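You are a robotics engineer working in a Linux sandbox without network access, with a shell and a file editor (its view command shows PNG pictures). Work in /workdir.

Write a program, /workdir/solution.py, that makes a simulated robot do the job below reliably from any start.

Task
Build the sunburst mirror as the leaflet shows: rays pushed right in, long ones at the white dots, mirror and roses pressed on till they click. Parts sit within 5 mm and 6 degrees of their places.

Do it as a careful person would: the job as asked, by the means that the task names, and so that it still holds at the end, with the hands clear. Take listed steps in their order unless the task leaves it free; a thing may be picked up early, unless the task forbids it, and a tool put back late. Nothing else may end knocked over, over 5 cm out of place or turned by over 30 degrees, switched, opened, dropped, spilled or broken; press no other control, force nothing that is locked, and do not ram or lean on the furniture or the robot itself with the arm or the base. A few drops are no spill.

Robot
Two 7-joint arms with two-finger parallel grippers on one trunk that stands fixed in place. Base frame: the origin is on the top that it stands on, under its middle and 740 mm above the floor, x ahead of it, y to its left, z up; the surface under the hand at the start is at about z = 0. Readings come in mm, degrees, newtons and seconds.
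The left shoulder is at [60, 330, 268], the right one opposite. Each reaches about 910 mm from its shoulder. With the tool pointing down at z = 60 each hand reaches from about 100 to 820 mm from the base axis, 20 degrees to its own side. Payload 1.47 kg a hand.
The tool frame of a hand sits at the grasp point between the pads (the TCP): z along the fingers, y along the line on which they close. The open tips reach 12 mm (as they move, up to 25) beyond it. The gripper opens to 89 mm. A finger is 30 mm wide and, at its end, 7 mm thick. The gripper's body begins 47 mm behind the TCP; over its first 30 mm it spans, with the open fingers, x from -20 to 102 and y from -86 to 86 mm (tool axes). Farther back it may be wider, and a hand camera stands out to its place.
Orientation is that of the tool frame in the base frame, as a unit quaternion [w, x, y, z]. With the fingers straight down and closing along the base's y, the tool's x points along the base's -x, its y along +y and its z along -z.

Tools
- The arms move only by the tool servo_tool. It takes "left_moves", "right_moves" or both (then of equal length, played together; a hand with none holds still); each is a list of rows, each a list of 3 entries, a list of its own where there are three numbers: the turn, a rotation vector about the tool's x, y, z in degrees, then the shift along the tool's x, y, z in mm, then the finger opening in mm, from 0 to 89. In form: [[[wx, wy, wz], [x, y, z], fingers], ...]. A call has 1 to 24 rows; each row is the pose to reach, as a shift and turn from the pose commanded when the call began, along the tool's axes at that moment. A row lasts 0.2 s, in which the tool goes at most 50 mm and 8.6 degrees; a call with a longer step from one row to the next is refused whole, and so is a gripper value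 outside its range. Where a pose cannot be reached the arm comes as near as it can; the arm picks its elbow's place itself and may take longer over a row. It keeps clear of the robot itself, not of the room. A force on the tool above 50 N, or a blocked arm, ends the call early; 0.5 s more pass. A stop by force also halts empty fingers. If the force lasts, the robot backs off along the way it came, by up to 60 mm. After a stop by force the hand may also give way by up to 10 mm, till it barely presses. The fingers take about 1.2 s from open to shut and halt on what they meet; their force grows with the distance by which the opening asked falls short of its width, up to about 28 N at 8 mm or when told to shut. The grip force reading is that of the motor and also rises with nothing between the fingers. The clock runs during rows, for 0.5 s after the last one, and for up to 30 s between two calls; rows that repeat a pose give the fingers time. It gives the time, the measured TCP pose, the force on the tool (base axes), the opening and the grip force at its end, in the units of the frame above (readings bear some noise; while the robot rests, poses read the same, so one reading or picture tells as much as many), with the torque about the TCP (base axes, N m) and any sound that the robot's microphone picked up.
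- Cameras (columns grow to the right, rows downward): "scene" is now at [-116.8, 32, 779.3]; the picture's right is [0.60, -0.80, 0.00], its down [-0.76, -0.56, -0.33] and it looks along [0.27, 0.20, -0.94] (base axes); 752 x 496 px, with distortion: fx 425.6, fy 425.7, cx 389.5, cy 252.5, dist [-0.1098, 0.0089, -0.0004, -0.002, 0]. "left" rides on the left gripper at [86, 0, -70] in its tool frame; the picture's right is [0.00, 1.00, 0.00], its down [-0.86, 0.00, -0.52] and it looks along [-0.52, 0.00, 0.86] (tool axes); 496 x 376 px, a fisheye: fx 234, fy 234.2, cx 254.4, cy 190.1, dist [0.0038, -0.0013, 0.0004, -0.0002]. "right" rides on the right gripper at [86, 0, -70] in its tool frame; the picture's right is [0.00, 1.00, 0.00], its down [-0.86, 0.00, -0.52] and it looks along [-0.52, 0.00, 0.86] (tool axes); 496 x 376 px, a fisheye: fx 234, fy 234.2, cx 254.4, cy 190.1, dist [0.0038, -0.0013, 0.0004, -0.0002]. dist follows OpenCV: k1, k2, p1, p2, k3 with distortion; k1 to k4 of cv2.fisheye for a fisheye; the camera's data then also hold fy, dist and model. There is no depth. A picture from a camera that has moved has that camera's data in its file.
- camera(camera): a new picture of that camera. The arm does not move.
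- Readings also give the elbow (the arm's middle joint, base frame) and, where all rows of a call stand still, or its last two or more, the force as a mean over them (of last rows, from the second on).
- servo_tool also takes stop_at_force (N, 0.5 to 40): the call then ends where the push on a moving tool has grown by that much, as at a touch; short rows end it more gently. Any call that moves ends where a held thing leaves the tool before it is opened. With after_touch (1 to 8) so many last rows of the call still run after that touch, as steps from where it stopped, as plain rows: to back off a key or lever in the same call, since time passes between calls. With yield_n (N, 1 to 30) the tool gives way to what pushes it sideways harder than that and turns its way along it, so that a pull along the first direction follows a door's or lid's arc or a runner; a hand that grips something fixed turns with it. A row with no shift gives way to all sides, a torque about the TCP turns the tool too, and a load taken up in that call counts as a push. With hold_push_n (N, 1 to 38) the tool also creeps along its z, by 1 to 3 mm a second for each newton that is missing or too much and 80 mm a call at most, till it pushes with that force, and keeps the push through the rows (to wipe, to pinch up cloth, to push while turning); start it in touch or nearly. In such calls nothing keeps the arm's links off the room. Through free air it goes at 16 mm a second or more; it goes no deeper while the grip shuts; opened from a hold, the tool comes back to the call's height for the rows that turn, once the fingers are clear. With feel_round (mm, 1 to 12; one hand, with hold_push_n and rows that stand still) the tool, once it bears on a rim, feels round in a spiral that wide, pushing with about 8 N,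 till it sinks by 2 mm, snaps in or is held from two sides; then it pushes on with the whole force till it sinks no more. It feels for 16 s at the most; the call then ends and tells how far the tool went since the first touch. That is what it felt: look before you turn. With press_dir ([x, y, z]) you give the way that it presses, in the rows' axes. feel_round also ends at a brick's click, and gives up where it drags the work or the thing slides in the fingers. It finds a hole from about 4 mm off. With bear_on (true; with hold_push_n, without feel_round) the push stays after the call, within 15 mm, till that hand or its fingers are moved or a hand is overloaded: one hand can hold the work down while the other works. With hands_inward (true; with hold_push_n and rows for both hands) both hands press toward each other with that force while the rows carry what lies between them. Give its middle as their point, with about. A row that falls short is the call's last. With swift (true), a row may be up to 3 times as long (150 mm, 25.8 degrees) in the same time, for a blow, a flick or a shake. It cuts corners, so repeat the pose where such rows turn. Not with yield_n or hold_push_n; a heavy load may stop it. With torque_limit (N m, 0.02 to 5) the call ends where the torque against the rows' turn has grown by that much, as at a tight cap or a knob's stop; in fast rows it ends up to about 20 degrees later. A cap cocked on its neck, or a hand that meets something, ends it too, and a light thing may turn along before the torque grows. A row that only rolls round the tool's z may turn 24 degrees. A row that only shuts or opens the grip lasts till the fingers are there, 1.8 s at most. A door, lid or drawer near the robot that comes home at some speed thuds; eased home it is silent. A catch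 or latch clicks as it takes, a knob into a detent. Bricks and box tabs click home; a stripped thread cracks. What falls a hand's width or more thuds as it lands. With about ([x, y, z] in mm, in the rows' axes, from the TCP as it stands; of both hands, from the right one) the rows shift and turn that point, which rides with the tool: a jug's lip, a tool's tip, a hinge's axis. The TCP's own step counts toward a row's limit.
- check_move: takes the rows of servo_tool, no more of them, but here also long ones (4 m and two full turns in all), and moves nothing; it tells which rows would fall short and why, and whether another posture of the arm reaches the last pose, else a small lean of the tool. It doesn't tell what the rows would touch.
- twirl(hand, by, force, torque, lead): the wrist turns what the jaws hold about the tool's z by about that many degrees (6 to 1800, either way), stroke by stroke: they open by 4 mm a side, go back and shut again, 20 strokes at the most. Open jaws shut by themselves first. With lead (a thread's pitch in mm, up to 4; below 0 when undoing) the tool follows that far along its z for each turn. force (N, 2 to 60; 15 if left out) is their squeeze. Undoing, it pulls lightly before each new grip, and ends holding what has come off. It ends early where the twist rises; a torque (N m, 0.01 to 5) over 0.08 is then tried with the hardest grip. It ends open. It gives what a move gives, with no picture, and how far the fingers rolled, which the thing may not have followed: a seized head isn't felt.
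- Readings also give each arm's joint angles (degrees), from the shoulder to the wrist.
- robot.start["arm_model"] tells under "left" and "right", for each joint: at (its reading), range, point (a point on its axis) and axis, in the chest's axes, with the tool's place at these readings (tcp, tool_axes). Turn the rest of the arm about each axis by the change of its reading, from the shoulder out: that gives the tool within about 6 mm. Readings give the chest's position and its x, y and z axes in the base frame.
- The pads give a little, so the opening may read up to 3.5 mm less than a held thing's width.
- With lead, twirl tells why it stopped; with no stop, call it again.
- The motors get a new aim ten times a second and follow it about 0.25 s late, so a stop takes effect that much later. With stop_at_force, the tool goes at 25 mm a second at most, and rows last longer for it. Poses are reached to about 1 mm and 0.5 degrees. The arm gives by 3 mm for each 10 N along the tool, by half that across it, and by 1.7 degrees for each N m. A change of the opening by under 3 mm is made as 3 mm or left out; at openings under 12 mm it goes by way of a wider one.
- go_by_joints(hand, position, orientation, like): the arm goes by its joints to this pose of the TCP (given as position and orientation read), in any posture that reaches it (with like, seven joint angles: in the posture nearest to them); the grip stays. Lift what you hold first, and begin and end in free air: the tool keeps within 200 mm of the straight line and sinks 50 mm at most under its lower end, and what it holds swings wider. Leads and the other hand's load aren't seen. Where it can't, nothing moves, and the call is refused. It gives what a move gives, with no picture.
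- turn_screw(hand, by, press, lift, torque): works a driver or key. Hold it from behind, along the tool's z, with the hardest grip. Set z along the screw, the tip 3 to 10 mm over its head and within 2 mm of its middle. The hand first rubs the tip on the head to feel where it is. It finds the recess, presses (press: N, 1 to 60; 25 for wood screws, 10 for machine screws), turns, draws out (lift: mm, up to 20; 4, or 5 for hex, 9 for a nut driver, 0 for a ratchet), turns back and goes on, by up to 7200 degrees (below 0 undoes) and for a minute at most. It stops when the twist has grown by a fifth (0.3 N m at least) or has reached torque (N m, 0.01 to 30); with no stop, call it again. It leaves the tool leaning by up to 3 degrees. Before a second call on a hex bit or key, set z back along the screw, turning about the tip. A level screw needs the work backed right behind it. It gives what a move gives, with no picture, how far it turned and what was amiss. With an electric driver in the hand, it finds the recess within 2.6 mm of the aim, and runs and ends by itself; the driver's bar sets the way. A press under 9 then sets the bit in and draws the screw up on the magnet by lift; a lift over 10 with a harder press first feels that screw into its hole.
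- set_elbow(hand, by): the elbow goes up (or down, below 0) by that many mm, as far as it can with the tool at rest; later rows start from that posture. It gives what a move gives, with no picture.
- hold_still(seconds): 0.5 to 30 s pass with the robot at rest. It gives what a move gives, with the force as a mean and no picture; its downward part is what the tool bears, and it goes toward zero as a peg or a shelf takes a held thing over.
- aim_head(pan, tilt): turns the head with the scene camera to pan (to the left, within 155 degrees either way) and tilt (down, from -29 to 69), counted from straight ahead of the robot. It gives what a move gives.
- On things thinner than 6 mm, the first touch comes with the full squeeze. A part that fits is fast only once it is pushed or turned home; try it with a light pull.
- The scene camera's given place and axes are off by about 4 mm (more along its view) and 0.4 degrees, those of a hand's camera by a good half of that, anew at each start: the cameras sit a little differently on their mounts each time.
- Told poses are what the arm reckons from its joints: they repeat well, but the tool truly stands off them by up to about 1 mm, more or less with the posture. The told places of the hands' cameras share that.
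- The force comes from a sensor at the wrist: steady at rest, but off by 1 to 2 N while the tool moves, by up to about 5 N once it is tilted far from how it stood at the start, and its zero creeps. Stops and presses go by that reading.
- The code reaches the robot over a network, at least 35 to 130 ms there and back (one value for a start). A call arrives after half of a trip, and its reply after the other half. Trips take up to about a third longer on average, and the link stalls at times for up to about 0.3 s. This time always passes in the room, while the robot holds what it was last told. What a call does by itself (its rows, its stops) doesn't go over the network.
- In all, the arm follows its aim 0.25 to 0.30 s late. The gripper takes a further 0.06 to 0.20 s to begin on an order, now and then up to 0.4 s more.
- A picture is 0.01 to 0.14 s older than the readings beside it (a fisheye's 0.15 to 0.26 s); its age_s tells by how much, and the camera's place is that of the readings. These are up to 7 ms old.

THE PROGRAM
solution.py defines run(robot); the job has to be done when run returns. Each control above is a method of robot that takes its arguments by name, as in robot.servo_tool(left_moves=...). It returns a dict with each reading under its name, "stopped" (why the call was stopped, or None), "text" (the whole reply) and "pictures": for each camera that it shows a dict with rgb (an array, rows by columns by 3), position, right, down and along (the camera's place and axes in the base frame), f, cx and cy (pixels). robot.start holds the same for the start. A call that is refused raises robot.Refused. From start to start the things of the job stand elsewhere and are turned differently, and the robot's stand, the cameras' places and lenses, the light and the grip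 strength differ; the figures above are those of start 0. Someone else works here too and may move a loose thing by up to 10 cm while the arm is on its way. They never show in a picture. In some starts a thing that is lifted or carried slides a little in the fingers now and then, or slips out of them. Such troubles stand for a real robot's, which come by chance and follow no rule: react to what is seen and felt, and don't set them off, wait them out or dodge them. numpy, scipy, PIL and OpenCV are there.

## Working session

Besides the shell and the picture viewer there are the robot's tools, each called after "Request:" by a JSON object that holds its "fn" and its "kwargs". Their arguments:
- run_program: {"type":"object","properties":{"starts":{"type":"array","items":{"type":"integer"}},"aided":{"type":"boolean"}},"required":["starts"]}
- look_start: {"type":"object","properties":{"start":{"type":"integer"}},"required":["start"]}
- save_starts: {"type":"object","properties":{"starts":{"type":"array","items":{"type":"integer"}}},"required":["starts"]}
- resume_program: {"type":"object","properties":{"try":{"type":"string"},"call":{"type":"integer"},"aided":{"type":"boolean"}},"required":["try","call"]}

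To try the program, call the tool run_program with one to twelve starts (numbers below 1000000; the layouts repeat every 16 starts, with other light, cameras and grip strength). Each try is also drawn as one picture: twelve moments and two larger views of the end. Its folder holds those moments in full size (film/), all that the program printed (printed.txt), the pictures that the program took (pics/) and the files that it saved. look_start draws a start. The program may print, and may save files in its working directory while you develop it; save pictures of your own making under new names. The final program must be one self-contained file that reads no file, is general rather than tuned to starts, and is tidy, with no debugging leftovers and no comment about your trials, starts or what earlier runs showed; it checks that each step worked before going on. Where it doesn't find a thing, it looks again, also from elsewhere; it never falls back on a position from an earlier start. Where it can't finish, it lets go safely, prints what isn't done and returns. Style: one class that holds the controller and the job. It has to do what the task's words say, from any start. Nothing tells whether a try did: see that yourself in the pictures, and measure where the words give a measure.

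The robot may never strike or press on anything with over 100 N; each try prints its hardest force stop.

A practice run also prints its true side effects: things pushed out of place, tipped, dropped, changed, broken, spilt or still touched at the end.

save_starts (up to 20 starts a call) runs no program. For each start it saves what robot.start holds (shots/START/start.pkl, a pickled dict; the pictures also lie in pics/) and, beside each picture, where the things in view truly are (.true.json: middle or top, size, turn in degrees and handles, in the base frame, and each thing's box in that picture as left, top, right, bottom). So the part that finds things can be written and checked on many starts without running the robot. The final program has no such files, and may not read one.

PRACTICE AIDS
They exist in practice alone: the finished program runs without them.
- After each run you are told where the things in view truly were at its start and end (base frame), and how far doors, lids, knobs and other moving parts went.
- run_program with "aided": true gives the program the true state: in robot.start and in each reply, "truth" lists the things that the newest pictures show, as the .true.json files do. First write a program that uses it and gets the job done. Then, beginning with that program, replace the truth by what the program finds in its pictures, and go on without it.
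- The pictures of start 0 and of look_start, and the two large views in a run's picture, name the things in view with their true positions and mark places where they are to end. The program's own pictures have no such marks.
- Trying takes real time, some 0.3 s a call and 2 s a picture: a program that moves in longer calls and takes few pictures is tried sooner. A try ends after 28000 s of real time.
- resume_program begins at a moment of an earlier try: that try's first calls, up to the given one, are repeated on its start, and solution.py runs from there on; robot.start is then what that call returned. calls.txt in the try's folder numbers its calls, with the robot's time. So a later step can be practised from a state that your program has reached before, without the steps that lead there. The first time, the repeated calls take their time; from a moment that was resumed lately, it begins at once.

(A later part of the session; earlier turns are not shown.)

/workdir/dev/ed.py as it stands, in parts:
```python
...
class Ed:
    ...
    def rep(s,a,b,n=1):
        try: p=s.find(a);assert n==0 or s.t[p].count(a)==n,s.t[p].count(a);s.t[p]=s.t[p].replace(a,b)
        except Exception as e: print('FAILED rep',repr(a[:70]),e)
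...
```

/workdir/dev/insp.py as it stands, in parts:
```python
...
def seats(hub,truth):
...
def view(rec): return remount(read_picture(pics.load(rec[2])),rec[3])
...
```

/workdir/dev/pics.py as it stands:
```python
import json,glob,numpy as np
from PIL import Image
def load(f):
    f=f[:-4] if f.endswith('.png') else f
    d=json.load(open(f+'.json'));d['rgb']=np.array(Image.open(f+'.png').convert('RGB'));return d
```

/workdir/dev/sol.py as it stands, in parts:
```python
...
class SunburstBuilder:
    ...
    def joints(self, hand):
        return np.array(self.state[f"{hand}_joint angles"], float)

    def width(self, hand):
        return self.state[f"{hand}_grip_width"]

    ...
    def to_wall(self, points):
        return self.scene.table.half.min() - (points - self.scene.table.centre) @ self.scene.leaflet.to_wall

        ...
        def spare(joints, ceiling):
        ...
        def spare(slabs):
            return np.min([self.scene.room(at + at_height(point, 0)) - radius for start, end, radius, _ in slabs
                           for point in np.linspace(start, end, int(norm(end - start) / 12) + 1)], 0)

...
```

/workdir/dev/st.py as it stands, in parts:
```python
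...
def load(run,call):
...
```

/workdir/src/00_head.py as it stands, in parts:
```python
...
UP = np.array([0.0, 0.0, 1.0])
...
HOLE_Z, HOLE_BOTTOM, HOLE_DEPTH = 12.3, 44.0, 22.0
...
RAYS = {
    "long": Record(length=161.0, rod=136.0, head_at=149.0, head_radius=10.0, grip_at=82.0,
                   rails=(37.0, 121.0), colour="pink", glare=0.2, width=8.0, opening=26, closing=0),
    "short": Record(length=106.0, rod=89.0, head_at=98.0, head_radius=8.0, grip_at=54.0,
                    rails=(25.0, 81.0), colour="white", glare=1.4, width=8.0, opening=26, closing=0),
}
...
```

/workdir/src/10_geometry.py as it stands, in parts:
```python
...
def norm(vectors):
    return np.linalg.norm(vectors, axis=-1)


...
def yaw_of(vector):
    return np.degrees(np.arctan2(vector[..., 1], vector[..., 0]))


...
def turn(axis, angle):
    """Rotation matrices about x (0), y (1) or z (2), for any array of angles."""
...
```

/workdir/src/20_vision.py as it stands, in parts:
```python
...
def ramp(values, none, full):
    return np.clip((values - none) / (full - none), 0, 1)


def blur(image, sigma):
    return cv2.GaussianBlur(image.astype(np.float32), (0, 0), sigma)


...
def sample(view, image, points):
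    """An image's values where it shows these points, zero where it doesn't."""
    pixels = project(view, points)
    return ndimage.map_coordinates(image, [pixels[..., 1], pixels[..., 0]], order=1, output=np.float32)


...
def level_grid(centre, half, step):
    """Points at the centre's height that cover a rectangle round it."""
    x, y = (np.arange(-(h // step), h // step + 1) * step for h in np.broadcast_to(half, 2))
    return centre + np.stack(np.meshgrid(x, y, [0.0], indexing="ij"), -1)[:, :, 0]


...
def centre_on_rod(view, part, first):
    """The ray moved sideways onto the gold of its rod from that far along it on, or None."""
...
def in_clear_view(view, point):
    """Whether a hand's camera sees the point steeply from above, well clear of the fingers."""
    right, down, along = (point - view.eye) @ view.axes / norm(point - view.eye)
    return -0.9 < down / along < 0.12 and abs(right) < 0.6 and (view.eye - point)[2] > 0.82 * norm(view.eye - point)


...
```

```bash
cd /workdir; sed -n 521,1090p src/30_class.py
```

```text
        rough = [site for yaw in range(0, 60, 4) for site in self.guess_sites(grid, yaw, -4)]
        tried = []
        for guess in sorted(rough, key=lambda site: site.guess):
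            if any(hub_shift(guess, other) < 20 + 4 * len(tried) for other in tried):
                continue
            fine = [site for yaw in guess.yaw + np.arange(-2, 2.1, 1.0)
                    for site in self.guess_sites(level_grid(guess.at, 6, 2.0), yaw, 3)]
            tried.append(min(fine, key=lambda site: site.guess, default=guess))
            tried[-1].cost = self.plan_steps(tried[-1]) if fine else np.inf
            if sum(site.cost < np.inf for site in tried) == 6 or len(tried) == 40:
                break
        pegs = [Record(kind="mirror", angle=0)] + [Record(kind="rose", angle=angle) for angle in range(0, 360, 60)]
        for site in sorted(tried, key=lambda site: site.cost):
            if site.cost < np.inf and all(self.plan_grasps(self.seated(peg, site), [], hub=site) for peg in pegs):
                return site
        raise RuntimeError("there is no room to build")

    def plan_steps(self, site):
        """Gives a site the order of its rays, and for each the hub's pose that opens its lane. Returns the cost."""
        rays, lanes = (room[:, 0] for room in self.star_room(site.at[None], site.yaw))
        order = sorted(range(12), key=lambda i: (i >= 6, min(lanes[i], ROOMY)))
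        site.steps, cost = [], 400 * np.exp(-site.spare / 8)
        for count, i in enumerate(order):
            hub, spare = site, min([lanes[i], *rays[order[:count]]])
            if lanes[i] < min(ROOMY, site.spare):
                hub, spare = self.open_lane(site, i, order[:count])
                cost += DETOUR + hub_shift(hub, site)
            plans = self.plan_grasps(self.seated(self.places[i], hub), self.fixed_slabs(), hub=hub).values()
            if spare < 2.5 or not plans:
                return np.inf
            cost += min(plan.cost + 2 * abs(plan.style.pitch) + self.relay_cost(plan.hand, self.places[i].kind)
                        for plan in plans)
            cost += 70 * np.exp(-max(lanes[i], spare) / 8)
            site.steps.append(Record(place=self.places[i], hub=hub, spare=spare))
        return cost

    def open_lane(self, site, index, present):
        """The pose to which the hub is best slid, with those rays in it, to open a lane; and the room it has there."""
        grid, turns = level_grid(site.at, 42, 3.0), np.arange(-14, 14.1, 2.0)
        rays, lanes = np.stack([self.star_room(grid, site.yaw + turned) for turned in turns], 2)
        star = rays[present].min(0, initial=99)
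        cells, middle = np.indices(star.shape), np.reshape(star.shape, (3, 1, 1, 1)) // 2
        for share in (0.75, 0.5, 0.25):
            star = np.minimum(star, ndimage.map_coordinates(star, middle + share * (cells - middle), order=1) + 2)
        spare = np.minimum(star, lanes[index])
        cost = 200 * np.exp(-spare / 6) + norm(grid - site.at) + 2.5 * np.abs(turns)[:, None, None]
        best = np.unravel_index(cost.argmin(), cost.shape)
        return Record(kind="hub", at=grid[best[1:]], yaw=site.yaw + turns[best[0]]), spare[best]

    def needed_shift(self, place):
        """Where the hub has to be brought before this place is filled; None if it stands well as it is."""
        step = next((step for step in self.site.steps if step.place is place), None)
        hub, spare = (step.hub, step.spare) if step else (self.site, self.site.spare)
        rays, lanes = self.star_room(self.hub.at[None], self.hub.yaw)
        room = min(lanes[i] if other is place else rays[i] if other.filled else np.inf
                   for i, other in enumerate(self.places[:12]))
        allowed = self.slack if room > min(0.6 * spare, ROOMY) else 3
        return hub if hub_shift(self.hub, hub) > allowed else None

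    def relay_cost(self, hand, kind):
        """What it adds that the other hand has to pass this one the parts of a kind."""
        far = [norm((middle_of(part) - SHOULDER[hand])[:2]) > 690 for part in self.loose if part.kind == kind]
        return 14 * np.mean(far) if far else 0

    # ------------------------------------------------------------ taking and putting down

    def reach_down(self, hand, position, axes):
        """Lowers the open fingers to a grasp, feeling for anything in their way."""
        self.move(hand, position + 12 * UP - 20 * axes[:, 2], axes=axes, pace=15)
        if self.move(hand, position + 12 * UP, position + 2 * UP, pace=5, stop_at_force=6):
            raise RuntimeError("the fingers met something on their way down")
        self.move(hand, position, axes=axes)

    def grasp(self, part, plan):
        """Looks at a loose part from just above and grips it. Gives False if the plan has gone stale."""
        hand, shape = plan.hand, KIT[part.kind]
        self.set_fingers(hand, max(shape.opening, 44))
        self.travel(hand, plan.joints)
        if self.see_part(self.look(hand), part) > 9 or not grasp_pose(part, plan.style):
            return False
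        position, axes = grasp_pose(part, plan.style)
        self.opening[hand] = shape.opening
        self.reach_down(hand, position, axes)
        self.set_fingers(hand, shape.closing)
        if not self.grips(hand) or abs(self.width(hand) - shape.width) > 2.5 + 0.06 * shape.width:
            raise RuntimeError(f"the fingers missed a part ({part.kind})")
        position, axes = self.position(hand), self.axes(hand)
        balls = part_balls(part)
        balls[:, :3] = (balls[:, :3] - position) @ axes
        self.held = Record(hand=hand, part=part, style=plan.style, balls=balls, axes=axes,
                           at=(part.at - position) @ axes * (1, 0, 1))
        self.loose = [other for other in self.loose if other is not part]
        return True

    def take(self, part, plan):
        """Grips a loose part and lifts it. Gives False if the plan has gone stale."""
        if self.grasp(part, plan):
            lifted = self.position(plan.hand) + 12 * UP
            self.move(plan.hand, lifted, lifted - 62 * self.held.axes[:, 2], pace=16)
            if has_fallen(part):
                righted = self.held.axes @ turn(1, plan.style.righting)
                self.held.at += ROUND["rose"].waist * (self.held.axes[2] - righted[2])
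                self.held.axes, part.axis = righted, UP
        return bool(self.held)

    def let_go(self, hand):
        """Opens the fingers just clear of what they hold and lifts them away."""
        self.held = None
        self.set_fingers(hand, min(max(self.width(hand), 8) + 10, 89))
        self.rise(hand)

    def rise(self, hand):
        position = self.position(hand) - 12 * self.axes(hand)[:, 2]
        self.move(hand, position, at_height(position, max(position[2], SAFE_Z + 50)), pace=18)

    def plan_laying(self, laid, turned):
        """A plan to lay the held part down like this, turned so far about the vertical since it was taken."""
        held = self.held
        axes = turn(2, turned) @ held.axes
        if laid.kind in RAYS:
            axes = grasp_pose(laid, Record(spin=held.style.spin, pitch=0, roll=0, slide=0))[1]
            axes = axes @ turn(0, held.style.roll) @ turn(1, held.style.pitch)
        position, opening = laid.at - axes @ held.at, KIT[laid.kind].width + 10
        fingers = finger_balls(opening - 10)
        position = position + max(0.5, 1.5 - (position[2] + fingers[:, :3] @ axes[2] - fingers[:, 3]).min()) * UP
        return self.plan_reach(held.hand, [position, position + 76 * UP], axes, arm_balls(held.hand, opening, held.balls),
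                               wrist_side(self.joints(held.hand)))

    def lay(self, laid, plan):
        part = self.held.part
        self.travel(plan.hand, plan.joints)
        self.move(plan.hand, plan.path[0] + 30 * UP, axes=plan.axes)
        if not self.move(plan.hand, plan.path[0] + 2 * UP, pace=5, stop_at_force=5):
            self.move(plan.hand, plan.path[0], axes=plan.axes)
        vars(part).update(vars(laid))
        if part is not self.hub:
            self.loose.append(part)
        self.let_go(plan.hand)

    def laying_poses(self, part, slabs, cost_at):
        """Poses for a part on free spots off the star's ground, each with its turn and cost, the cheapest first."""
        room = self.free_room(slabs + ([] if part is self.hub else self.working_ground()))
        spots = self.scene.table.grid[::4, ::4].reshape(-1, 3)
        spots = spots[(room(spots) > 28) & (table_inset(self.scene.table, spots) > 50)]
        turns = self.random.uniform(-180, 180, len(spots))
        balls = part_balls(part)
        points = spots[:, None] + (balls[:, :3] - middle_of(part)) @ turn(2, turns).transpose(0, 2, 1)
        spare = (np.minimum(room(points), table_inset(self.scene.table, points) - 10) - balls[:, 3]).min(1)
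        cost = 60 * np.exp(-spare / 15) + cost_at(spots)
        for i in [i for i in np.argsort(cost) if spare[i] > 12][:80]:
            if part.kind in RAYS:
                ray = RAYS[part.kind]
                axis = heading(yaw_of(part.axis) + turns[i]) + (ray.head_radius - ROD_RADIUS) / ray.head_at * UP
                tip = at_height(spots[i] - axis * ray.length / 2, ROD_RADIUS)
                yield Record(kind=part.kind, at=tip, axis=axis / norm(axis)), turns[i], cost[i]
            else:
                yield Record(kind=part.kind, at=spots[i], yaw=part.yaw + turns[i], axis=UP), turns[i], cost[i]

    def lay_aside(self, goals=None):
        """Lays the held part where it can be taken to suit one of the goals, or else anywhere close by."""
        part, giver = self.held.part, self.held.hand
        taker = cheapest(goals).hand if goals else min(HANDS, key=lambda hand: self.awkwardness(hand, self.site.at))
        slabs = self.slabs(without=part)
        for hand, aims, per_mm in ((taker, goals, 0.01), (giver, None, 0.2)):
            def cost_at(spots):
                return (self.awkwardness(giver, spots) + self.awkwardness(hand, spots)
                        + 0.01 * norm(spots - self.site.at) + per_mm * norm(spots - self.position(giver)))

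            options = []
            for laid, turned, cost in self.laying_poses(part, slabs, cost_at):
                plan = self.plan_laying(laid, turned)
                retake = plan and cheapest(self.plan_grasps(laid, slabs, [hand]), aims)
                if retake and not wrist_side(retake.joints):
                    options.append((cost + plan.cost + retake.cost, laid, plan))
                if len(options) == 6:
                    break
            if options:
                return self.lay(*min(options, key=lambda option: option[0])[1:])
        raise RuntimeError(f"there is no spot to lay a part ({part.kind}) down")

    def pass_on(self, part, goals=None):
        """Takes a part in whatever way it can be had and lays it where it can be taken well."""
        for _ in range(4):
            plan = cheapest(self.plan_grasps(part, self.slabs(without=part), plain=False))
            if not plan:
                break
            if self.take(part, plan):
                return self.lay_aside(goals)
        raise RuntimeError(f"a part ({part.kind}) is out of reach")

    def fetch(self, parts, goals):
        """Gets one of these parts into a hand in a way that suits one of the goal plans, which it returns."""
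        def direct(part):
            return cheapest(self.plan_grasps(part, self.slabs(without=part), {hand for hand, _ in goals}), goals)

        def indirect_cost(part):
            plan = cheapest(self.plan_grasps(part, self.slabs(without=part), plain=False))
            return plan.cost + DETOUR + cheapest(goals).cost if plan else np.inf

        part = min(parts, key=lambda part: getattr(direct(part), "cost", None) or indirect_cost(part))
        passed = False
        for _ in range(6):
            plan = direct(part)
            if not plan or not passed and plan.cost > indirect_cost(part):
                self.pass_on(part, goals)
                passed = True
            elif self.take(part, plan):
                goal = plan.goal
                reach = self.plan_reach(goal.hand, goal.path, goal.axes, goal.balls, wrist_side(self.joints(goal.hand)))
                if reach:
                    return Record(**vars(reach), style=goal.style)
                self.lay_aside(goals)
        raise RuntimeError(f"a part ({part.kind}) could not be taken")

    def carry_hub(self, goal):
        """Carries the bare hub to a pose. Any of its dots may come to point along that pose's yaw."""
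        self.fetch([self.hub], self.plan_grasps(goal, self.fixed_slabs()))
        poses = [Record(kind="hub", at=goal.at, yaw=yaw) for yaw in goal.yaw + np.arange(0, 360, 60)]
        plans = [self.plan_laying(laid, laid.yaw - self.hub.yaw) for laid in poses]
        if not any(plans):
            raise RuntimeError("the hub's site is out of reach")
        self.lay(poses[0], min(filter(None, plans), key=lambda plan: plan.cost))

    def slide_hub(self, goal):
        """Lifts the hub by its peg till its rays hang free, and shifts it so slowly that they stay in."""
        plan = cheapest(self.plan_grasps(self.hub, self.fixed_slabs()))
        if not plan:
            raise RuntimeError("the hub is out of reach")
        if not self.grasp(self.hub, plan):
            return
        hand, turned = plan.hand, turn(2, wrap(goal.yaw - self.hub.yaw, 60))
        lifted = self.aim[hand] + DROOP * UP
        self.move(hand, lifted, pace=2)
        track = np.linspace(lifted, lifted + goal.at - self.hub.at, 21)[1:]
        self.move(hand, *track, axes=turned @ self.axes(hand))
        self.move(hand, self.aim[hand] - DROOP * UP, pace=2)
        self.hub.at, self.hub.yaw = goal.at, self.hub.yaw + yaw_of(turned[:, 0])
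        self.let_go(hand)

    def set_hub(self, goal):
        if self.fitted() or hub_shift(self.hub, goal) < 30:
            self.slide_hub(goal)
        else:
            self.carry_hub(goal)
        self.check([place for place in self.places if place.filled or place.kind == "mirror"])

    # ------------------------------------------------------------ fitting

    def held_point(self):
        """Where the readings put the tip of the held ray, or the foot of another held part."""
        return self.position(self.held.hand) + self.axes(self.held.hand) @ self.held.at

    def touch_down(self, expected, free):
        """Lowers the held ray till its tip touches, and tells how far above the expected point that is."""
        hand = self.held.hand
        aim = self.aim[hand] + expected - self.held_point()
        for height in np.arange(2.5, -5, -0.9):
            push = (self.feel(hand, aim + height * UP) - free)[2]
            if push > 0.6:
                return (self.held_point() - expected)[2] + GRIP_GIVE * push
        return -np.inf

    def line_up(self, mouth, seat, free):
        """Brings the held ray's tip exactly to this point, with its head off the table."""
        hand = self.held.hand
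        for _ in range(4):
            miss, axes = mouth - self.held_point(), self.axes(hand)
            if (self.force(hand) - free)[2] > 1:
                raised = Rotation.from_rotvec(1.5 * np.cross(seat.axis, UP), degrees=True).as_matrix() @ axes
                self.move(hand, self.aim[hand] + (axes - raised) @ self.held.at, axes=raised, rest=3)
            elif norm(np.cross(miss, seat.axis)) > 0.8:
                self.feel(hand, self.aim[hand] + 0.8 * miss)
            else:
                break

    def insert_ray(self, place, hand, axes):
        """Feels for the hub's top with the held ray's tip, which gives the hole's height, and pushes the ray in."""
        seat, tip = self.seated(place), axes @ self.held.at
        on_top = at_height(seat.at + (HOLE_DEPTH - 7) * seat.axis, HUB_TOP + ROD_RADIUS)
        self.move(hand, on_top - tip + 55 * UP, on_top - tip + 10 * UP, axes=axes, pace=16, rest=4)
        free = self.force(hand)
        error = self.touch_down(on_top, free)
        if abs(error) > 3.5:
            return False
        mouth, raised = seat.at + LANE * seat.axis + error * UP, self.aim[hand] + 5 * UP
        over_mouth = at_height(mouth - tip, raised[2])
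        self.move(hand, raised, raised, over_mouth, over_mouth, over_mouth, mouth - tip, pace=6, rest=3)
        self.line_up(mouth, seat, free)
        place.filled, place.gap, self.held = True, LANE, None
        if self.width(hand) > FLATS:
            self.advance(place, hand, HOLE_DEPTH - FUNNEL_DEPTH / 2)
            self.square_up(hand, seat)
        self.slide_in(place, hand, free)
        return True

    def advance(self, place, hand, gap):
        """Slides the gripped ray along its hole till it stands out by this much."""
        self.move(hand, self.aim[hand] + (gap - place.gap) * self.seated(place).axis, pace=1.5, rest=3)
        place.gap = gap

    def square_up(self, hand, seat):
        """Rolls a gripped ray that has its tip in the hub, a little at a time, till its flats face the fingers."""
        position, axes = self.aim[hand], self.axes(hand)
        for _ in range(3):
            if self.width(hand) < FLATS:
                break
            for opening, roll in ((18, -8), (0, 8), (18, 0)):
                rolled = Rotation.from_rotvec(roll * seat.axis, degrees=True).as_matrix()
                self.set_fingers(hand, opening)
                self.move(hand, seat.at + rolled @ (position - seat.at), axes=rolled @ axes)
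            self.set_fingers(hand, 0)

    def slide_in(self, place, hand, free):
        """Slides a gripped ray to the bottom of its hole. It bears down a little, or the hub would slide along."""
        depth = HOLE_DEPTH - place.gap
        if depth < FUNNEL_DEPTH:
            if depth > 0:
                self.feel(hand, self.aim[hand] + FUNNEL_SLOPE * (FUNNEL_DEPTH - depth) * UP)
            self.advance(place, hand, HOLE_DEPTH - FUNNEL_DEPTH)
        for _ in range(5):
            load = (self.force(hand) - free)[2]
            if 0.4 < load < 2.8:
                break
            self.feel(hand, self.aim[hand] + np.clip(0.45 * (load - 1.4), -1, 1) * UP)
        self.advance(place, hand, -OVERSHOOT)
        self.let_go(hand)
        self.check([place])

    def push_in(self, place):
        """Grips a ray that sits askew or not right in and slides it home; one that is barely in is drawn out."""
        self.check([place])
        if place.home:
            return
        ray = self.seated(place)
        slabs = [slab for slab in self.slabs(without=self.hub) if slab_distance(outline(ray), slab[1]) > 0]
        plan = cheapest(self.plan_grasps(ray, slabs, hub=self.hub))
        if not plan:
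            raise self.out_of_reach(place)
        self.set_fingers(plan.hand, RAYS[place.kind].opening)
        self.travel(plan.hand, plan.joints)
        if self.see_hub(self.look(plan.hand)) > 12:
            raise RuntimeError("the hub has moved")
        ray = self.seated(place)
        position, axes = grasp_pose(ray, plan.style)
        self.reach_down(plan.hand, position + place.gap * ray.axis, axes)
        free = self.feel(plan.hand, self.aim[plan.hand])
        self.set_fingers(plan.hand, 0)
        if place.gap < HOLE_DEPTH - 5:
            self.square_up(plan.hand, ray)
            self.slide_in(place, plan.hand, free)
        else:
            self.advance(place, plan.hand, LANE + 2)
            self.let_go(plan.hand)
            place.filled, ray.at = False, ray.at + place.gap * ray.axis
            self.loose.append(ray)

    def out_of_reach(self, place):
        """The trouble to raise when a place can't be reached. From then on the hub is kept closer to its site."""
        self.slack = 4.0
        return RuntimeError(f"the place for a part ({place.kind}) is out of reach")

    def press(self, hand, home, hardest):
        """Presses down till a click, and eases off. Tells how far above the height home the tool came to rest.

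        Only the last few mm take the hardest force. The tool gives way sideways, so that the hub stays put.
        """
        free, lag = self.force(hand), self.aim[hand] - self.position(hand)
        force, self.clicked = np.zeros(3), False
        for _ in range(45):
            short = self.position(hand)[2] - home
            if self.clicked or short < -5 or force[2] > (hardest if short < 5 else 6):
                break
            force = self.feel(hand, self.aim[hand] + at_height(ARM_GIVE * force * (force[2] > 1.5), -2.0)) - free
        self.feel(hand, self.position(hand) + lag)
        return short

    def press_on(self, place, hand, axes):
        """Sets the held mirror or rose on its peg and presses it down."""
        home = self.seated(place).at - axes @ self.held.at
        self.move(hand, home + 55 * UP, home + 15 * UP, axes=axes, pace=14)
        self.feel(hand, self.aim[hand] + self.seated(place).at + 12 * UP - self.held_point())
        short = self.press(hand, home[2], 30)
        place.home, place.filled = self.clicked, self.clicked or short < 5
        if place.filled:
            self.let_go(hand)
            self.check([place])
        return place.filled

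    def fit(self, place):
        """Fetches a part for this place of the hub and fits it, or lays it down if it sits badly in the fingers."""
        parts = [part for part in self.loose if part.kind == place.kind]
        if not parts:
            raise RuntimeError(f"a part ({place.kind}) was not found")
        goals = self.plan_grasps(self.seated(place), self.slabs(without=self.hub), hub=self.hub)
        if not goals:
            raise self.out_of_reach(place)
        goal = self.fetch(parts, goals)
        self.travel(goal.hand, goal.joints)
        view = self.look(goal.hand)
        if self.see_hub(view) > 12:
            raise RuntimeError("the hub has moved")
        axes = grasp_pose(self.seated(place), goal.style)[1]
        if not (self.sits_well(view) and (self.insert_ray if place.kind in RAYS else self.press_on)(place, goal.hand, axes)):
            self.rise(goal.hand)
            self.lay_aside(goals)

    def sits_well(self, view):
        """Notes how far the held part has slid in the fingers, and tells whether it can be fitted so."""
        held, axes = self.held, self.axes(self.held.hand)
        if held.part.kind in ROUND:
            seen = (measure_socket if held.part.kind == "rose" else measure_mirror)(view, self.held_point())
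            slid = 0 if seen is None else (seen - self.held_point()) @ axes[:, 0]
            held.at[0] += 0.7 * slid
            return abs(slid) < 5
        along = held.part.axis @ held.axes * (1, 0, 1)
        ray = Record(kind=held.part.kind, at=self.position(held.hand) + axes @ held.at, axis=axes @ along)
        slid = head_shift(view, ray) if held.style.spin else tip_shift(view, ray)
        if slid is not None:
            held.at += slid * along
        return slid is not None and abs(slid) < 12

    def press_home(self, place):
        """Presses from above on a mirror or rose that sits on its peg but hasn't clicked."""
        part, shape = self.seated(place), ROUND[place.kind]
        plan = cheapest(self.plan_grasps(part, []))
        if not plan:
            raise self.out_of_reach(place)
        hand, top = plan.hand, part.at + (shape.height + FINGER_TIP) * UP
        self.set_fingers(hand, shape.pressing)
        self.travel(hand, plan.joints)
        self.move(hand, top + 12 * UP, axes=plan.axes, pace=14, rest=4)
        place.home = self.press(hand, top[2], shape.hardest) < 1 or self.clicked
        self.rise(hand)
        self.check([place])

    def check(self, places):
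        """Inspects these places, and makes sure that no part has left the hub."""
        count = len(self.fitted())
        self.inspect(places)
        if len(self.fitted()) != count:
            raise RuntimeError("the hub doesn't hold what it should")

    def inspect(self, places):
        """Looks from above at these places of the hub, and at all filled ones if it has moved: what sits there, and how?"""
        seen = []
        while places:
            first = places[0]
            yaw, out = self.hub.yaw + first.angle, {"long": 70, "short": 50}.get(first.kind, 0)
            view = self.view_from_above(self.hub.at + out * heading(yaw), 300, tuple(self.mounts) or HANDS, yaw, (-0.2, 0, 0.98))
            if not view:
                raise RuntimeError("the hub can't be looked at")
            if self.see_hub(view) > 4:
                places = places + [place for place in self.places if place.filled]
            roses = [place for place in self.places if place.kind == "rose"]
            if not any(place.filled for place in roses):
                for place, angle in zip(roses, peg_angles(view, self.hub)):
                    place.angle = angle
            for place in self.places:
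                seat = self.seated(place)
                far_end = seat.at + RAYS[place.kind].length * seat.axis if place.kind in RAYS else seat.at
                if place is first or place not in seen and in_clear_view(view, far_end):
                    self.judge(place, measure_fit(view, seat) if place.kind in self.stages_begun else None)
                    seen.append(place)
            places = [place for place in places if place not in seen]

    def judge(self, place, fit):
        """Notes whether a place is filled and its part home. A mirror or rose is home once it has clicked."""
        place.filled, place.gap = bool(fit), fit[0] if fit else 0.0
        most = WORST_FIT if place.home else GOOD_FIT
        place.home = place.filled and (np.hypot(max(fit[0], 0), fit[1]) < most if place.kind in RAYS else place.home)

    # ------------------------------------------------------------ the job

    def free_hands(self):
        """Brings both hands up, with whatever they hold laid down."""
        for hand in HANDS:
            if self.held and self.held.hand == hand:
                self.rise(hand)
                try:
                    self.lay_aside()
                except RuntimeError:
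                    if self.held:
                        self.move(hand, at_height(self.position(hand), FINGER_TIP), pace=5, stop_at_force=5)
                    self.let_go(hand)
            elif self.position(hand)[2] < SAFE_Z + 25:
                self.let_go(hand)

    def strays(self):
        """The loose parts that lie in the way of the work."""
        ground = self.working_ground()
        return [part for part, balls in zip(self.loose, map(part_balls, self.loose))
                if (slab_distance(ground, balls[:, :3]) - balls[:, 3]).min() < 5]

    def work(self):
        """Does the next step of the job. Gives False when none is left."""
        stage = self.stage()
        near = [hand for hand in self.uncalibrated if norm((self.hub.at - SHOULDER[hand])[:2]) < 620]
        begun = [place for place in self.places if place.kind == stage and place.filled and not place.home]
        if near:
            self.calibrate(near[0])
        elif not self.site:
            self.measure_racks()
            self.site = self.choose_site()
        elif begun:
            (self.push_in if stage in RAYS else self.press_home)(max(begun, key=lambda place: place.gap))
        elif stage not in self.stages_begun:
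            self.check([place for place in self.places if place.filled])
            self.stages_begun.append(self.stage())
        elif stage in STAGES:
            order = [step.place for step in self.site.steps] + self.places
            self.work_toward(next(place for place in order if place.kind == stage and not place.filled))
        else:
            return False
        return True

    def work_toward(self, place):
        """Clears the ground, sets the hub or fills the place, whichever is due. The mirror covers the hub's handle."""
        if not self.fitted():
            self.hub.yaw = self.site.yaw + wrap(self.hub.yaw - self.site.yaw, 60)
        if any(part.kind in ROUND for part in self.fitted()):
            self.fit(place)
        elif self.strays():
            self.pass_on(self.strays()[0])
        elif self.needed_shift(place):
            self.set_hub(self.needed_shift(place))
        else:
            self.fit(place)

    def stage(self):
        return next((place.kind for place in self.places if not place.home), "done")

    def build(self):
        """Works till the job is done or stops getting on; after any trouble the table is surveyed anew."""
        troubled, troubles, most_home, patience = True, 0, 0, PATIENCE
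        for _ in range(MOST_STEPS):
            try:
                if troubled:
                    self.free_hands()
                    self.explore()
                    troubled = False
                if not self.work():
                    break
            except (RuntimeError, self.robot.Refused) as trouble:
                print(f"Looking again: {trouble}.")
                self.shunned += [self.last_goal] if self.last_goal else []
                troubled, troubles = True, troubles + 1
            home = sum(place.home for place in self.places)
            most_home, patience = max(home, most_home), PATIENCE if home > most_home else patience - 1
            if not patience or troubles > MOST_TROUBLES:
                break
        self.finish()

    def finish(self):
        """Lets go, takes the hands away and says what is left undone."""
        try:
            self.free_hands()
            for hand in sorted(HANDS, key=lambda hand: self.position(hand)[2]):
                self.travel(hand, PARKED)
        except (RuntimeError, self.robot.Refused) as trouble:
            print(f"The arms are not parked: {trouble}.")
        undone = [f"{place.kind} at {place.angle} degrees" for place in self.places if not place.home]
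        print(f"Not fitted: {', '.join(undone)}." if undone else "The sunburst mirror is built.")


def run(robot):
    SunburstBuilder(robot).build()
```

```bash
cd /workdir; cat dev/ed.py dev/st.py dev/insp.py dev/build.sh; cat /tmp/i2.py; ls dev runs | head -80
```

```text
import glob
class Ed:
    def __init__(s): s.t={p:open(p).read() for p in sorted(glob.glob('/workdir/src/*.py'))+['/workdir/dev/hook.py','/workdir/dev/mock.py']}
    def find(s,a):
        c=[p for p in s.t if a in s.t[p] and 'src' in p] or [p for p in s.t if a in s.t[p]];assert len(c)==1,c;return c[0]
    def rep(s,a,b,n=1):
        try: p=s.find(a);assert n==0 or s.t[p].count(a)==n,s.t[p].count(a);s.t[p]=s.t[p].replace(a,b)
        except Exception as e: print('FAILED rep',repr(a[:70]),e)
    def cut(s,a,b,new):
        try: p=s.find(a);t=s.t[p];assert t.count(a)==1,t.count(a);i=t.index(a);j=t.index(b,i+1) if b else len(t);s.t[p]=t[:i]+new+t[j:]
        except Exception as e: print('FAILED cut',repr(a[:70]),e)
    def __enter__(s): return s
    def __exit__(s,e,*_):
        for p,t in s.t.items(): open(p,'w').write(t)
"""load(run, call) -> builder in the state of that moment, with a mock robot."""
import sys,glob,re;sys.path.insert(0,'/workdir/dev')
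from mock import *
def load(run,call):
    calls=sorted(int(re.findall(r'state(\d+)',f)[0]) for f in glob.glob(f'/workdir/runs/{run}/state*.pkl'));call=max(c for c in calls if c<=call)
    d=pickle.load(open(f'/workdir/runs/{run}/state{call}.pkl','rb'));w=pickle.load(open(f"/workdir/runs/{run}/world{d['world']}.pkl",'rb'))
    r=Rob();b=M(r);r.b=b;b.cnt=collections.Counter();b.log=[];b.s=run
    b.scene=Record(table=w[0],leaflet=w[1],tall=w[2],racks=d.pop('racks'));vars(b).update(d);[vars(p).setdefault("axis",UP) for p in b.loose];b.snap_to_racks()
    b.R={n:o for n,name,o in pickle.load(open(f'/workdir/runs/{run}/replies.pkl','rb'))}
    o=b.R[max(n for n in b.R if n<=call and 'left_joint angles' in b.R[n])]
    for h in HANDS: r.q[h]=np.array(o[h+'_joint angles'],float)
    b.state=r.rep();b.first=b.slabs();return b
def world(s):
    r=Rob();b=M(r);r.b=b;b.s=s;b.explore();b.cnt=collections.Counter();b.log=[];return b
def why(b,part,hands=HANDS,top=6):
    out=[];slabs=b.slabs(without=part)
    for h in hands:
        for st in grasp_styles(part):
            pose=grasp_pose(part,st)
            if pose is None: continue
            p,a=pose;op=KIT[part.kind].opening;g=finger_gap(slabs,p,a,op);q=inverse_kinematics(h,p,a)
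            if not len(q): continue
            c=b.clearances(h,q,arm_balls(h,max(op,44)));i=c.min(1).argmax()
            out.append((min(c[i].min(),g),h,(st.spin,st.pitch,st.roll,st.slide),round(g,1),c[i],q[i]))
    for o in sorted(out,key=lambda o:-o[0])[:top]: print(*o[1:])
import pics
class Run:
    def __init__(s,run):
        s.d=f'/workdir/runs/{run}';a=pickle.load(open(s.d+'/replies.pkl','rb'));s.R={n:o for n,_,o in a}
        fs=sorted((f for f in glob.glob(s.d+'/pics/*.png') if '/000_' not in f),key=lambda f:int(f.split('/')[-1].split('_')[0]))
        s.F=dict(zip([n for n,k,_ in a if k=='camera'],fs));s.L=[(int(l[:4]),l[12:].strip()) for l in open(s.d+'/log.txt',errors='ignore') if l[:4].strip().isdigit()]
        s.mounts=pickle.load(open(max(glob.glob(s.d+'/state*.pkl'),key=lambda f:int(re.findall(r'state(\d+)',f)[0])),'rb'))['mounts']
    def view(s,n):
        f=s.F[n];return remount(read_picture(pics.load(f)),s.mounts.get(f.split('_')[-1][:-4],np.zeros(6)))
    def hand(s,n): return s.F[n].split('_')[-1][:-4]
    def pose(s,n):
        h=s.hand(n);o=s.R[max(k for k in s.R if k<n and h+'_position' in s.R[k])];return np.array(o[h+'_position']),Rotation.from_quat(np.roll(o[h+'_orientation'],-1)).as_matrix()
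    def true(s,n,name,near): return min((t for t in s.R[n]['truth'] if name in t['name']),key=lambda t:norm(np.array(t['centre'])-near),default=None)
def vec(t): return np.array(t.strip('[]').replace(',',' ').split(),float)
def tile(ims,n):
    ims=ims+[np.zeros_like(ims[0])]*(-len(ims)%n);return np.vstack([np.hstack(ims[i:i+n]) for i in range(0,len(ims),n)])
"""dataset of inspection pictures: (run, file, mount, hub, [(kind, angle, seat, true gap or None)])"""
import sys;sys.path.insert(0,'/workdir/dev')
from st import *
KN = {'hub': 'hub', 'long': 'long rosebud', 'short': 'short pearl', 'mirror': 'mirror', 'rose': 'paper rose'}
def make(pat):
    D=[]
    for d in sorted(glob.glob('/workdir/runs/'+pat)):
        try: R=Run(d.split('/')[-1])
        except Exception as e: continue
        for n,l in R.L:
            m=re.match(r'hub \[(.*?)\] ([-0-9.]+)',l)
            if not m or n not in R.F: continue
            j=json.load(open(R.F[n][:-4]+'.json'))
            if abs(j['position'][2]-300)>12: continue
            hub=dict(kind='hub',at=at_height(vec(m[1]),0),yaw=float(m[2]))
            D.append((d.split('/')[-1],n,R.F[n],R.mounts.get(R.hand(n),np.zeros(6)),hub,R.R[n]['truth']))
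    return D
def seats(hub,truth):
    H=[t for t in truth if 'hub' in t['name']]
    for kind,angles in (("long", range(0, 360, 60)), ("short", range(30, 360, 60)),("mirror", [0]), ("rose", range(0, 360, 60))):
        for a in angles:
            s=SunburstBuilder.seated(None,Record(kind=kind,angle=a),hub);mid=middle_of(s)
            t=min((t for t in truth if KN[kind] in t['name']),key=lambda t:norm((t['centre']-mid)[:2]),default=None)
            g=None
            if t and H and norm((t['centre']-mid)[:2])<(22 if kind in RAYS else 8):
                g=norm((np.array(t['centre'])-H[0]['centre'])[:2])-norm((mid-hub.at)[:2])
            yield kind,a,s,g
def view(rec): return remount(read_picture(pics.load(rec[2])),rec[3])
import json
if __name__=='__main__':
    D=make('02[123]_*');pickle.dump(D,open('/tmp/insp.pkl','wb'));print(len(D))
#!/bin/bash
# build.sh [dev-hook] [options]
cd /workdir; cat src/*.py > dev/sol.py
if [ -n "$1" ]; then cat dev/sol.py dev/$1.py | sed "s/^OPT = dict()  # OPTIONS/OPT = dict($2)/" > solution.py; else cp dev/sol.py solution.py; fi
import sys;sys.path.insert(0,'/workdir/dev')
from insp import *
D=pickle.load(open('/tmp/insp.pkl','rb'));E=collections.defaultdict(list);bad=collections.defaultdict(list)
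for rec in D[int(sys.argv[1])::2]:
    v=view(rec);hub=Record(**rec[4])
    for kind,a,s,g in seats(hub,rec[5]):
        far=s.at+RAYS[kind].length*s.axis if kind in RAYS else s.at
        if not in_clear_view(v,far): continue
        f=measure_fit(v,s);ded=abs(wrap(yaw_of(-v.axes[:,1])-hub.yaw-a))<20
        if g is not None and f is None: bad[rec[0][4:],kind,'miss'].append((rec[1],a))
        elif g is None and f is not None and kind!='rose': bad[rec[0][4:],kind,'false'].append((rec[1],a))
        elif f and kind in RAYS: 
            head=s.at+RAYS[kind].head_at*s.axis;sight=(v.eye-head)/norm(v.eye-head)
            E[kind].append((f[0]-g,g,ded,sight@s.axis,*project(v,head),D.index(rec),a))
for k,b in bad.items(): print(k,len(b),b[:5])
for k,e in E.items():
    e=np.array(e)
    for d in (0,1): print(k,d,(e[:,2]==d).sum(),np.round(np.percentile(e[e[:,2]==d,0],[0,1,10,50,90,99,100]),1))
pickle.dump(dict(E),open(f'/tmp/i2_{sys.argv[1]}.pkl','wb'))
dev:
base.py
build.sh
cam.py
data.py
e1.py
e10.py
e2.py
e3.py
e4.py
e5.py
e6.py
e7.py
e8.py
e9.py
ed.py
geo.py
h.py
hook.py
insp.py
jumps.py
kin.py
lg.sh
mock.py
mockall.sh
mont.py
pics.py
py
sh.sh
sol.py
st.py
t1.py
t2.py
t3.py
t4.py
t_close.py
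t_kin.py
t_peg.py
t_ref.py
t_self.py
t_survey.py
truth.pkl
worlds.pkl
x1.py
x2.py
x3.py

runs:
002_start3
003_start13
004_start13
005_start13
006_start13
007_start4
008_start4
009_start5
010_start0
010_start1
010_start2
010_start3
010_start4
010_start5
010_start6
010_start7
011_start10
011_start11
011_start12
011_start13
011_start14
011_start15
011_start8
011_start9
012_start13
013_start11
014_start11
015_start11
016_start0
016_start11
016_start13
016_start3
```

```bash
cd /workdir; cp -r src src_025; cat > /tmp/e1.py <<'EOF'
import sys;sys.path.insert(0,'/workdir/dev')
from ed import Ed
with Ed() as e:
    e.rep('LEEWAY = np.array([0, 0, 0, 0, 27, 8])','LEEWAY = np.array([5, 0, 0, 0, 27, 8])')
    e.rep("""            cost += 0.015 * np.abs(joints - self.joints(hand)).sum(1) + 20 * (joints[:, 5] < 0)
""","""            cost += 0.015 * np.abs(joints - self.joints(hand)).sum(1) + 20 * (joints[:, 5] < 0)
            cost += 8 * np.maximum(-spare[:, 0], 0)
""")
    e.rep("(self.to_wall(centres) - size).min(1),","(self.to_wall(centres) - size - 80 * ramp(centres[..., 2], 350, 600)).min(1),")
    e.rep("""        return self.width(hand) > 3 and self.state[f"{hand}_grip_force"] > 3""","""        return self.width(hand) > max(self.opening[hand] + 1.4, 3)""")
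EOF
dev/py /tmp/e1.py; dev/build.sh; grep -h "rose" runs/023_*/log.txt | head -5; cat dev/hook.py | head -150
```

```text
 524  953.2 FIT rose 60
 524  953.2  take rose left [294. -90.   0.] [60, 0, 0, 0] 17
 529  964.9   part rose [288.3 -88.3   0. ] moved 6.0 mf0.0 err [ 1.3 -1.3] -38.0 z15.0 tilt0
 534  970.7    inhand rose [ 0.9 -0.3  0.7] tilt 0 w 32.1 8.8
 539  978.3   sits rose 60 True [ 0.1  0.  26.7] [0. 0. 0.]


# ======== dev hook
import pickle, traceback, time, os, sys
np.set_printoptions(precision=1, suppress=True, linewidth=220)
KN = {'hub': 'hub', 'long': 'long rosebud', 'short': 'short pearl', 'mirror': 'mirror', 'rose': 'paper rose'}
OPT = dict()  # OPTIONS
T0 = time.time()
class Proxy:
    def __init__(s, r): s.r = r; s.start = r.start; s.Refused = r.Refused; s.n = OPT.get('call', 0); s.truth = r.start.get('truth'); s.f = open('log.txt', 'w'); s.b = None; s.last = None; s.all = []
    def log(s, *a): print(f"{s.n:4d} {s.b.state['t']:6.1f}", *a, file=s.f, flush=True)
    def near(s, kind, at):
        c = [t for t in s.truth or [] if KN[kind] in t['name'] and 'rack' not in t['name']]
        t = min(c, key=lambda t: norm(np.array(t['centre']) - at), default=None)
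        return t if t and norm((np.array(t['centre']) - at)[:2]) < 30 else None
    def __getattr__(s, name):
        def f(**k):
            s.n += 1; b = s.b
            if time.time() - T0 > OPT.get('cap', 2100): raise TimeoutError('cap')
            try: o = getattr(s.r, name)(**k)
            except s.Refused as e: s.log('REFUSED', name, e, k.get('like'), b.joints(k.get('hand', 'left'))); raise
            if o.get('truth'): s.truth = o['truth']
            s.all.append((s.n, name, {a: v for a, v in o.items() if a not in ('pictures', 'text')}))
            ex = [l for l in o['text'].splitlines() if l.startswith('heard') or 'reach' in l or 'would' in l]
            if o['stopped'] or ex: s.log('!!', name, str(o['stopped'])[:110], [l[:200] for l in ex])
            if name == 'go_by_joints' and np.abs(np.array(o[k['hand'] + '_joint angles']) - k['like']).max() > 10: s.log('!! posture', np.array(k['like']), o[k['hand'] + '_joint angles'])
            if b.held and name != 'camera' and s.truth:
                h = b.held; p = np.array(o[h.hand + '_position']); R = Rotation.from_quat(np.roll(o[h.hand + '_orientation'], -1)).as_matrix()
                m = h.at + (middle_of(h.part) - h.part.at + UP * {'hub': 16.5, 'mirror': 5.5, 'rose': 14.7}.get(h.part.kind, 0)) @ h.axes
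                t = s.near(h.part.kind, p + R @ m)
                if t:
                    d = (t['centre'] - p) @ R - m
                    if s.last is None or s.last[0] is not h or norm(d - s.last[1]) > 1.8: s.last = (h, d); s.log('   inhand', h.part.kind, d, 'tilt', t['tilt'], 'w', o[h.hand + '_grip_width'], o[h.hand + '_grip_force'])
            return o
        return f
class Dev(SunburstBuilder):
    def log(b, *a): b.robot.log(*a)
    def err(b, part):
        t = b.robot.near(part.kind, middle_of(part))
        return '' if not t else f"err {(middle_of(part) - t['centre'])[:2]} {wrap((yaw_of(part.axis) if part.kind in RAYS else part.yaw) - t['yaw'], 120):.1f} z{t['centre'][2]} tilt{t['tilt']}"
    def see_hub(b, v):
        m = super().see_hub(v); h = measure_hub(v, b.scene, b.hub)
        b.log('  hub', b.hub.at[:2], round(b.hub.yaw, 2), f'moved {m:.1f} n{len(h.angles)} mf{h.misfit:.2f}', b.err(b.hub)); return m
    def see_part(b, v, p):
        m = super().see_part(v, p)
        if p.kind != 'hub': b.log('  part', p.kind, middle_of(p), f"moved {m:.1f} mf{getattr(p, 'misfit', 0):.1f}", b.err(p))
        return m
    def calibrate(b, h): super().calibrate(h); b.log('calib', h, h in b.mounts and np.round(b.mounts[h], 2).tolist())
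    def explore(b):
        b.log('explore'); super().explore(); s = b.scene
        b.log('scene', s.table.centre, s.table.half, s.leaflet.foot, round(s.leaflet.yaw), s.tall, list(s.racks), ''.join(p.kind[0] for p in b.loose))
        pickle.dump((s.table, s.leaflet, s.tall, [b.hub] + b.loose), open(f'world{b.robot.n}.pkl', 'wb')); b.world = b.robot.n
    def set_hub(b, g): b.log('SETHUB', g.at[:2], g.yaw); super().set_hub(g)
    def grasp(b, p, plan): b.log(' take', p.kind, plan.hand, middle_of(p), [getattr(plan.style, a) for a in ('spin', 'pitch', 'roll', 'slide')], round(plan.cost)); return super().grasp(p, plan)
    def lay(b, l, plan): b.log(' lay', l.kind, plan.hand, middle_of(l), round(plan.cost)); return super().lay(l, plan)
    def feel(b, h, s):
        f = super().feel(h, s); b.log('      feel', b.position(h), b.position(h) - s, np.round(f @ b.axes(h), 2).tolist()); return f
    def set_fingers(b, h, g):
        super().set_fingers(h, g)
        if 0 < g < 11 or g == 28: b.log('      grip', round(g, 2), b.width(h), b.state[h + '_grip_force'])
    def touch_down(b, *a): r = super().touch_down(*a); b.log('  touch', round(r, 2)); return r
    def sits_well(b, v): a = b.held.at.copy(); r = super().sits_well(v); b.log('  sits', b.held.part.kind, b.held.style.spin, r, a, b.held.at - a); return r
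    def judge(b, p, f): super().judge(p, f); p.aside = f[1] if f else 0
    def square_up(b, h, s): w = b.width(h); super().square_up(h, s); w > FLATS and b.log('  SQUARE', w, b.width(h))
    def let_go(b, h): b.log('      feel-end', np.round(b.force(h) @ b.axes(h), 2).tolist()); super().let_go(h)
    def fit(b, p): b.log('FIT', p.kind, p.angle); return super().fit(p)
    def push_in(b, p): b.log('PUSH', p.kind, p.angle, round(p.gap, 1)); return super().push_in(p)
    def press_home(b, p): b.log('PRESS', p.kind, p.angle); return super().press_home(p)
    def choose_site(b): s = super().choose_site(); b.log('site', s.at, s.yaw, round(s.cost), round(s.spare), [(x.place.angle, x.hub.at[:2] - s.at[:2], x.hub.yaw - s.yaw, round(x.spare)) for x in s.steps if x.hub is not s]); return s
    def inspect(b, places):
        super().inspect(places); o = []; H = b.robot.near('hub', b.hub.at)
        for p in b.places:
            t = b.robot.near(p.kind, middle_of(b.seated(p)))
            if p.filled or any(p is q for q in places): o.append(f"{p.kind[0]}{p.angle}:{f'{p.gap:.1f}' + (f'/{p.aside:.0f}' if abs(p.aside) > 1.5 else '') if p.filled else 'EMPTY'}" + (f"({norm((np.array(t['centre']) - H['centre'])[:2]) - norm((middle_of(b.seated(p)) - b.hub.at)[:2]):.1f},{t['centre'][2]:.0f})" if t and H else ''))
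        b.log('  inspect', *o)
    def work(b):
        pickle.dump({k: v for k, v in vars(b).items() if k not in ('robot', 'state', 'scene')} | dict(racks=b.scene.racks), open(f'state{b.robot.n}.pkl', 'wb'))
        if sum(p.home for p in b.places) >= OPT.get('upto', 99): return False
        try: return super().work()
        except (RuntimeError, b.robot.Refused) as e:
            b.log('TROUBLE', e); OPT['troubles'] = OPT.get('troubles', 99) - 1
            if OPT['troubles'] < 0: return False
            raise
def run(robot):
    p = Proxy(robot); b = p.b = Dev(p); t = time.time()
    if 'call' in OPT:
        d = pickle.load(open(f"/workdir/runs/{OPT['run']}/state{OPT['call']}.pkl", 'rb')); w = pickle.load(open(f"/workdir/runs/{OPT['run']}/world{d['world']}.pkl", 'rb'))
        b.scene = Record(table=w[0], leaflet=w[1], tall=w[2], racks=d.pop('racks')); vars(b).update(d); b.snap_to_racks(); pickle.dump(w, open(f'world{b.world}.pkl', 'wb'))
        b.explore = lambda: vars(b).pop('explore')
    try: b.build()
    except Exception: traceback.print_exc(limit=-3, file=sys.stdout)
    pickle.dump(p.all, open('replies.pkl', 'wb'))
    print('calls', p.n, 'real', round(time.time() - t), 'cpu', round(time.process_time()))
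```

```bash
cd /workdir; grep -h "inhand rose" runs/02[0-3]_*/log.txt | awk '{print $(NF-1), $NF}' | sort -n | head -12; grep -h "grip 28" runs/02[0-3]_*/log.txt | awk '{print $(NF-1), $NF}' | sort -n | sed -n '1,5p;$p'; cat > /tmp/b1.py <<'EOF'
import sys;sys.path.insert(0,'/workdir/dev')
from insp import *
D=pickle.load(open('/tmp/insp.pkl','rb'));out=[]
for rec in D[::3]:
    v=view(rec);hub=Record(**rec[4])
    levels=np.log(blur(v.rgb,0.7)+8);red=levels[...,0]-levels[...,1];blue=-v.yellow
    for kind,a,s,g in seats(hub,rec[5]):
        if kind!='long' or g is None or not in_clear_view(v,s.at+161*s.axis): continue
        ray=RAYS['long']
        lying=Record(kind=kind,at=s.at,axis=s.axis+(ray.head_radius-HOLE_Z)/ray.head_at*UP);lying=centre_on_rod(v,lying,32)
        if not lying: continue
        head=lying.at+ray.head_at*lying.axis
        grid=head+level_grid(np.zeros(3),(44,14),0.5)@turn(2,yaw_of(lying.axis)).T
        out.append((rec[0],rec[1],a,g,np.stack([sample(v,m,grid) for m in (v.pink,red,blue,v.light,v.rgb[...,0].astype('f'),v.rgb[...,1].astype('f'),v.rgb[...,2].astype('f'))]).astype(np.float16),((v.eye-head)/norm(v.eye-head))@lying.axis))
pickle.dump(out,open('/tmp/buds.pkl','wb'));print(len(out))
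EOF
time dev/py /tmp/b1.py
```

```text
31.1 10.3
31.1 10.9
31.2 11.0
31.2 12.2
31.2 7.4
31.2 7.9
31.2 8.0
31.2 8.4
31.2 9.5
31.3 10.0
31.3 10.0
31.3 10.5
28.1 0.0
31.1 10.3
31.2 10.9
31.2 7.5
31.2 7.9
32.5 9.9
609
real	0m20.085s
user	0m19.259s
sys	0m0.618s
```

```bash
cd /workdir; cat > /tmp/b2.py <<'EOF'
import sys;sys.path.insert(0,'/workdir/dev')
from insp import *
B=pickle.load(open('/tmp/buds.pkl','rb'));x=np.arange(-88,89)*0.5
def cen(w): return (w.sum(1)@x)/w.sum(),w.sum()/4
res=[]
for run,n,a,g,M,lean in B:
    pink,red,blue,light,R,G,Bl=M.astype('f')
    c0,a0=cen(pink[:,4:-4]+1e-9)
    t=red*ramp(blue,-0.1,0.0);t=t-np.median(red)
    pk=np.percentile(t,96)
    r=[c0-g,a0,pk]
    for lo,hi in ((0.3,0.5),(0.4,0.6),(0.5,0.7),(0.6,0.8)):
        c,ar=cen(ramp(t/pk,lo,hi)*ramp(light+red,-0.25,-0.05)+1e-9);r+=[c-g,ar]
    res.append(r)
res=np.array(res)
ok=res[:,1]>150
print(ok.sum(),(~ok).sum())
for m in (ok&(res[:,1]>260),ok&(res[:,1]<=260),~ok):
  print(m.sum())
  for j in range(res.shape[1]): print(j,np.round(np.percentile(res[m,j],[0,1,10,50,90,99,100]),2).tolist())
EOF
dev/py /tmp/b2.py
```

```text
599 10
492
0 [-6.68, -1.05, -0.39, 0.34, 1.04, 1.8, 4.02]
1 [260.03, 260.99, 267.41, 281.46, 295.79, 307.89, 312.52]
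2 [0.56, 0.57, 0.61, 0.63, 0.65, 0.66, 0.67]
3 [-6.61, -0.87, -0.16, 0.64, 1.33, 2.12, 4.18]
4 [337.52, 341.89, 353.49, 369.99, 384.6, 396.0, 401.51]
5 [-6.7, -0.96, -0.3, 0.5, 1.19, 1.94, 4.06]
6 [310.85, 315.85, 323.76, 337.05, 350.54, 360.28, 366.68]
7 [-6.77, -1.05, -0.36, 0.38, 1.04, 1.82, 3.97]
8 [283.23, 286.41, 293.6, 304.72, 317.14, 325.13, 332.13]
9 [-6.84, -1.14, -0.44, 0.28, 0.97, 1.72, 3.91]
10 [250.05, 252.36, 260.26, 270.05, 281.29, 289.5, 295.89]
107
0 [-1.5, -1.48, -1.06, 0.13, 1.08, 2.07, 2.13]
1 [150.15, 174.18, 222.74, 245.13, 257.95, 259.92, 259.95]
2 [0.46, 0.49, 0.55, 0.6, 0.62, 0.64, 0.64]
3 [-1.03, -0.89, -0.14, 0.72, 1.54, 2.58, 2.61]
4 [302.93, 303.92, 339.49, 354.02, 370.43, 388.21, 388.34]
5 [-1.17, -1.1, -0.37, 0.52, 1.42, 2.4, 2.42]
6 [279.19, 280.4, 307.93, 321.14, 336.86, 356.02, 357.98]
7 [-1.31, -1.21, -0.53, 0.35, 1.27, 2.21, 2.23]
8 [255.04, 255.29, 275.64, 289.02, 303.46, 327.28, 328.88]
9 [-1.49, -1.3, -0.78, 0.18, 1.05, 1.98, 2.01]
10 [223.58, 229.29, 238.85, 253.73, 272.78, 297.89, 298.84]
10
0 [-3.03, -2.72, 0.08, 0.71, 1.35, 4.11, 4.42]
1 [66.53, 68.15, 82.7, 126.91, 131.58, 133.46, 133.66]
2 [0.37, 0.38, 0.41, 0.44, 0.44, 0.44, 0.44]
3 [0.89, 0.94, 1.4, 1.65, 1.94, 2.77, 2.86]
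4 [332.57, 334.43, 351.1, 376.5, 380.5, 381.61, 381.74]
5 [0.62, 0.67, 1.14, 1.41, 1.77, 3.03, 3.17]
6 [281.98, 285.49, 317.05, 333.51, 339.03, 343.56, 344.07]
7 [0.32, 0.38, 0.84, 1.12, 1.58, 3.22, 3.4]
8 [238.3, 242.02, 275.56, 289.86, 294.88, 303.66, 304.64]
9 [-0.07, -0.01, 0.54, 0.83, 1.37, 3.34, 3.56]
10 [200.06, 202.83, 227.79, 242.61, 258.23, 259.16, 259.26]
```

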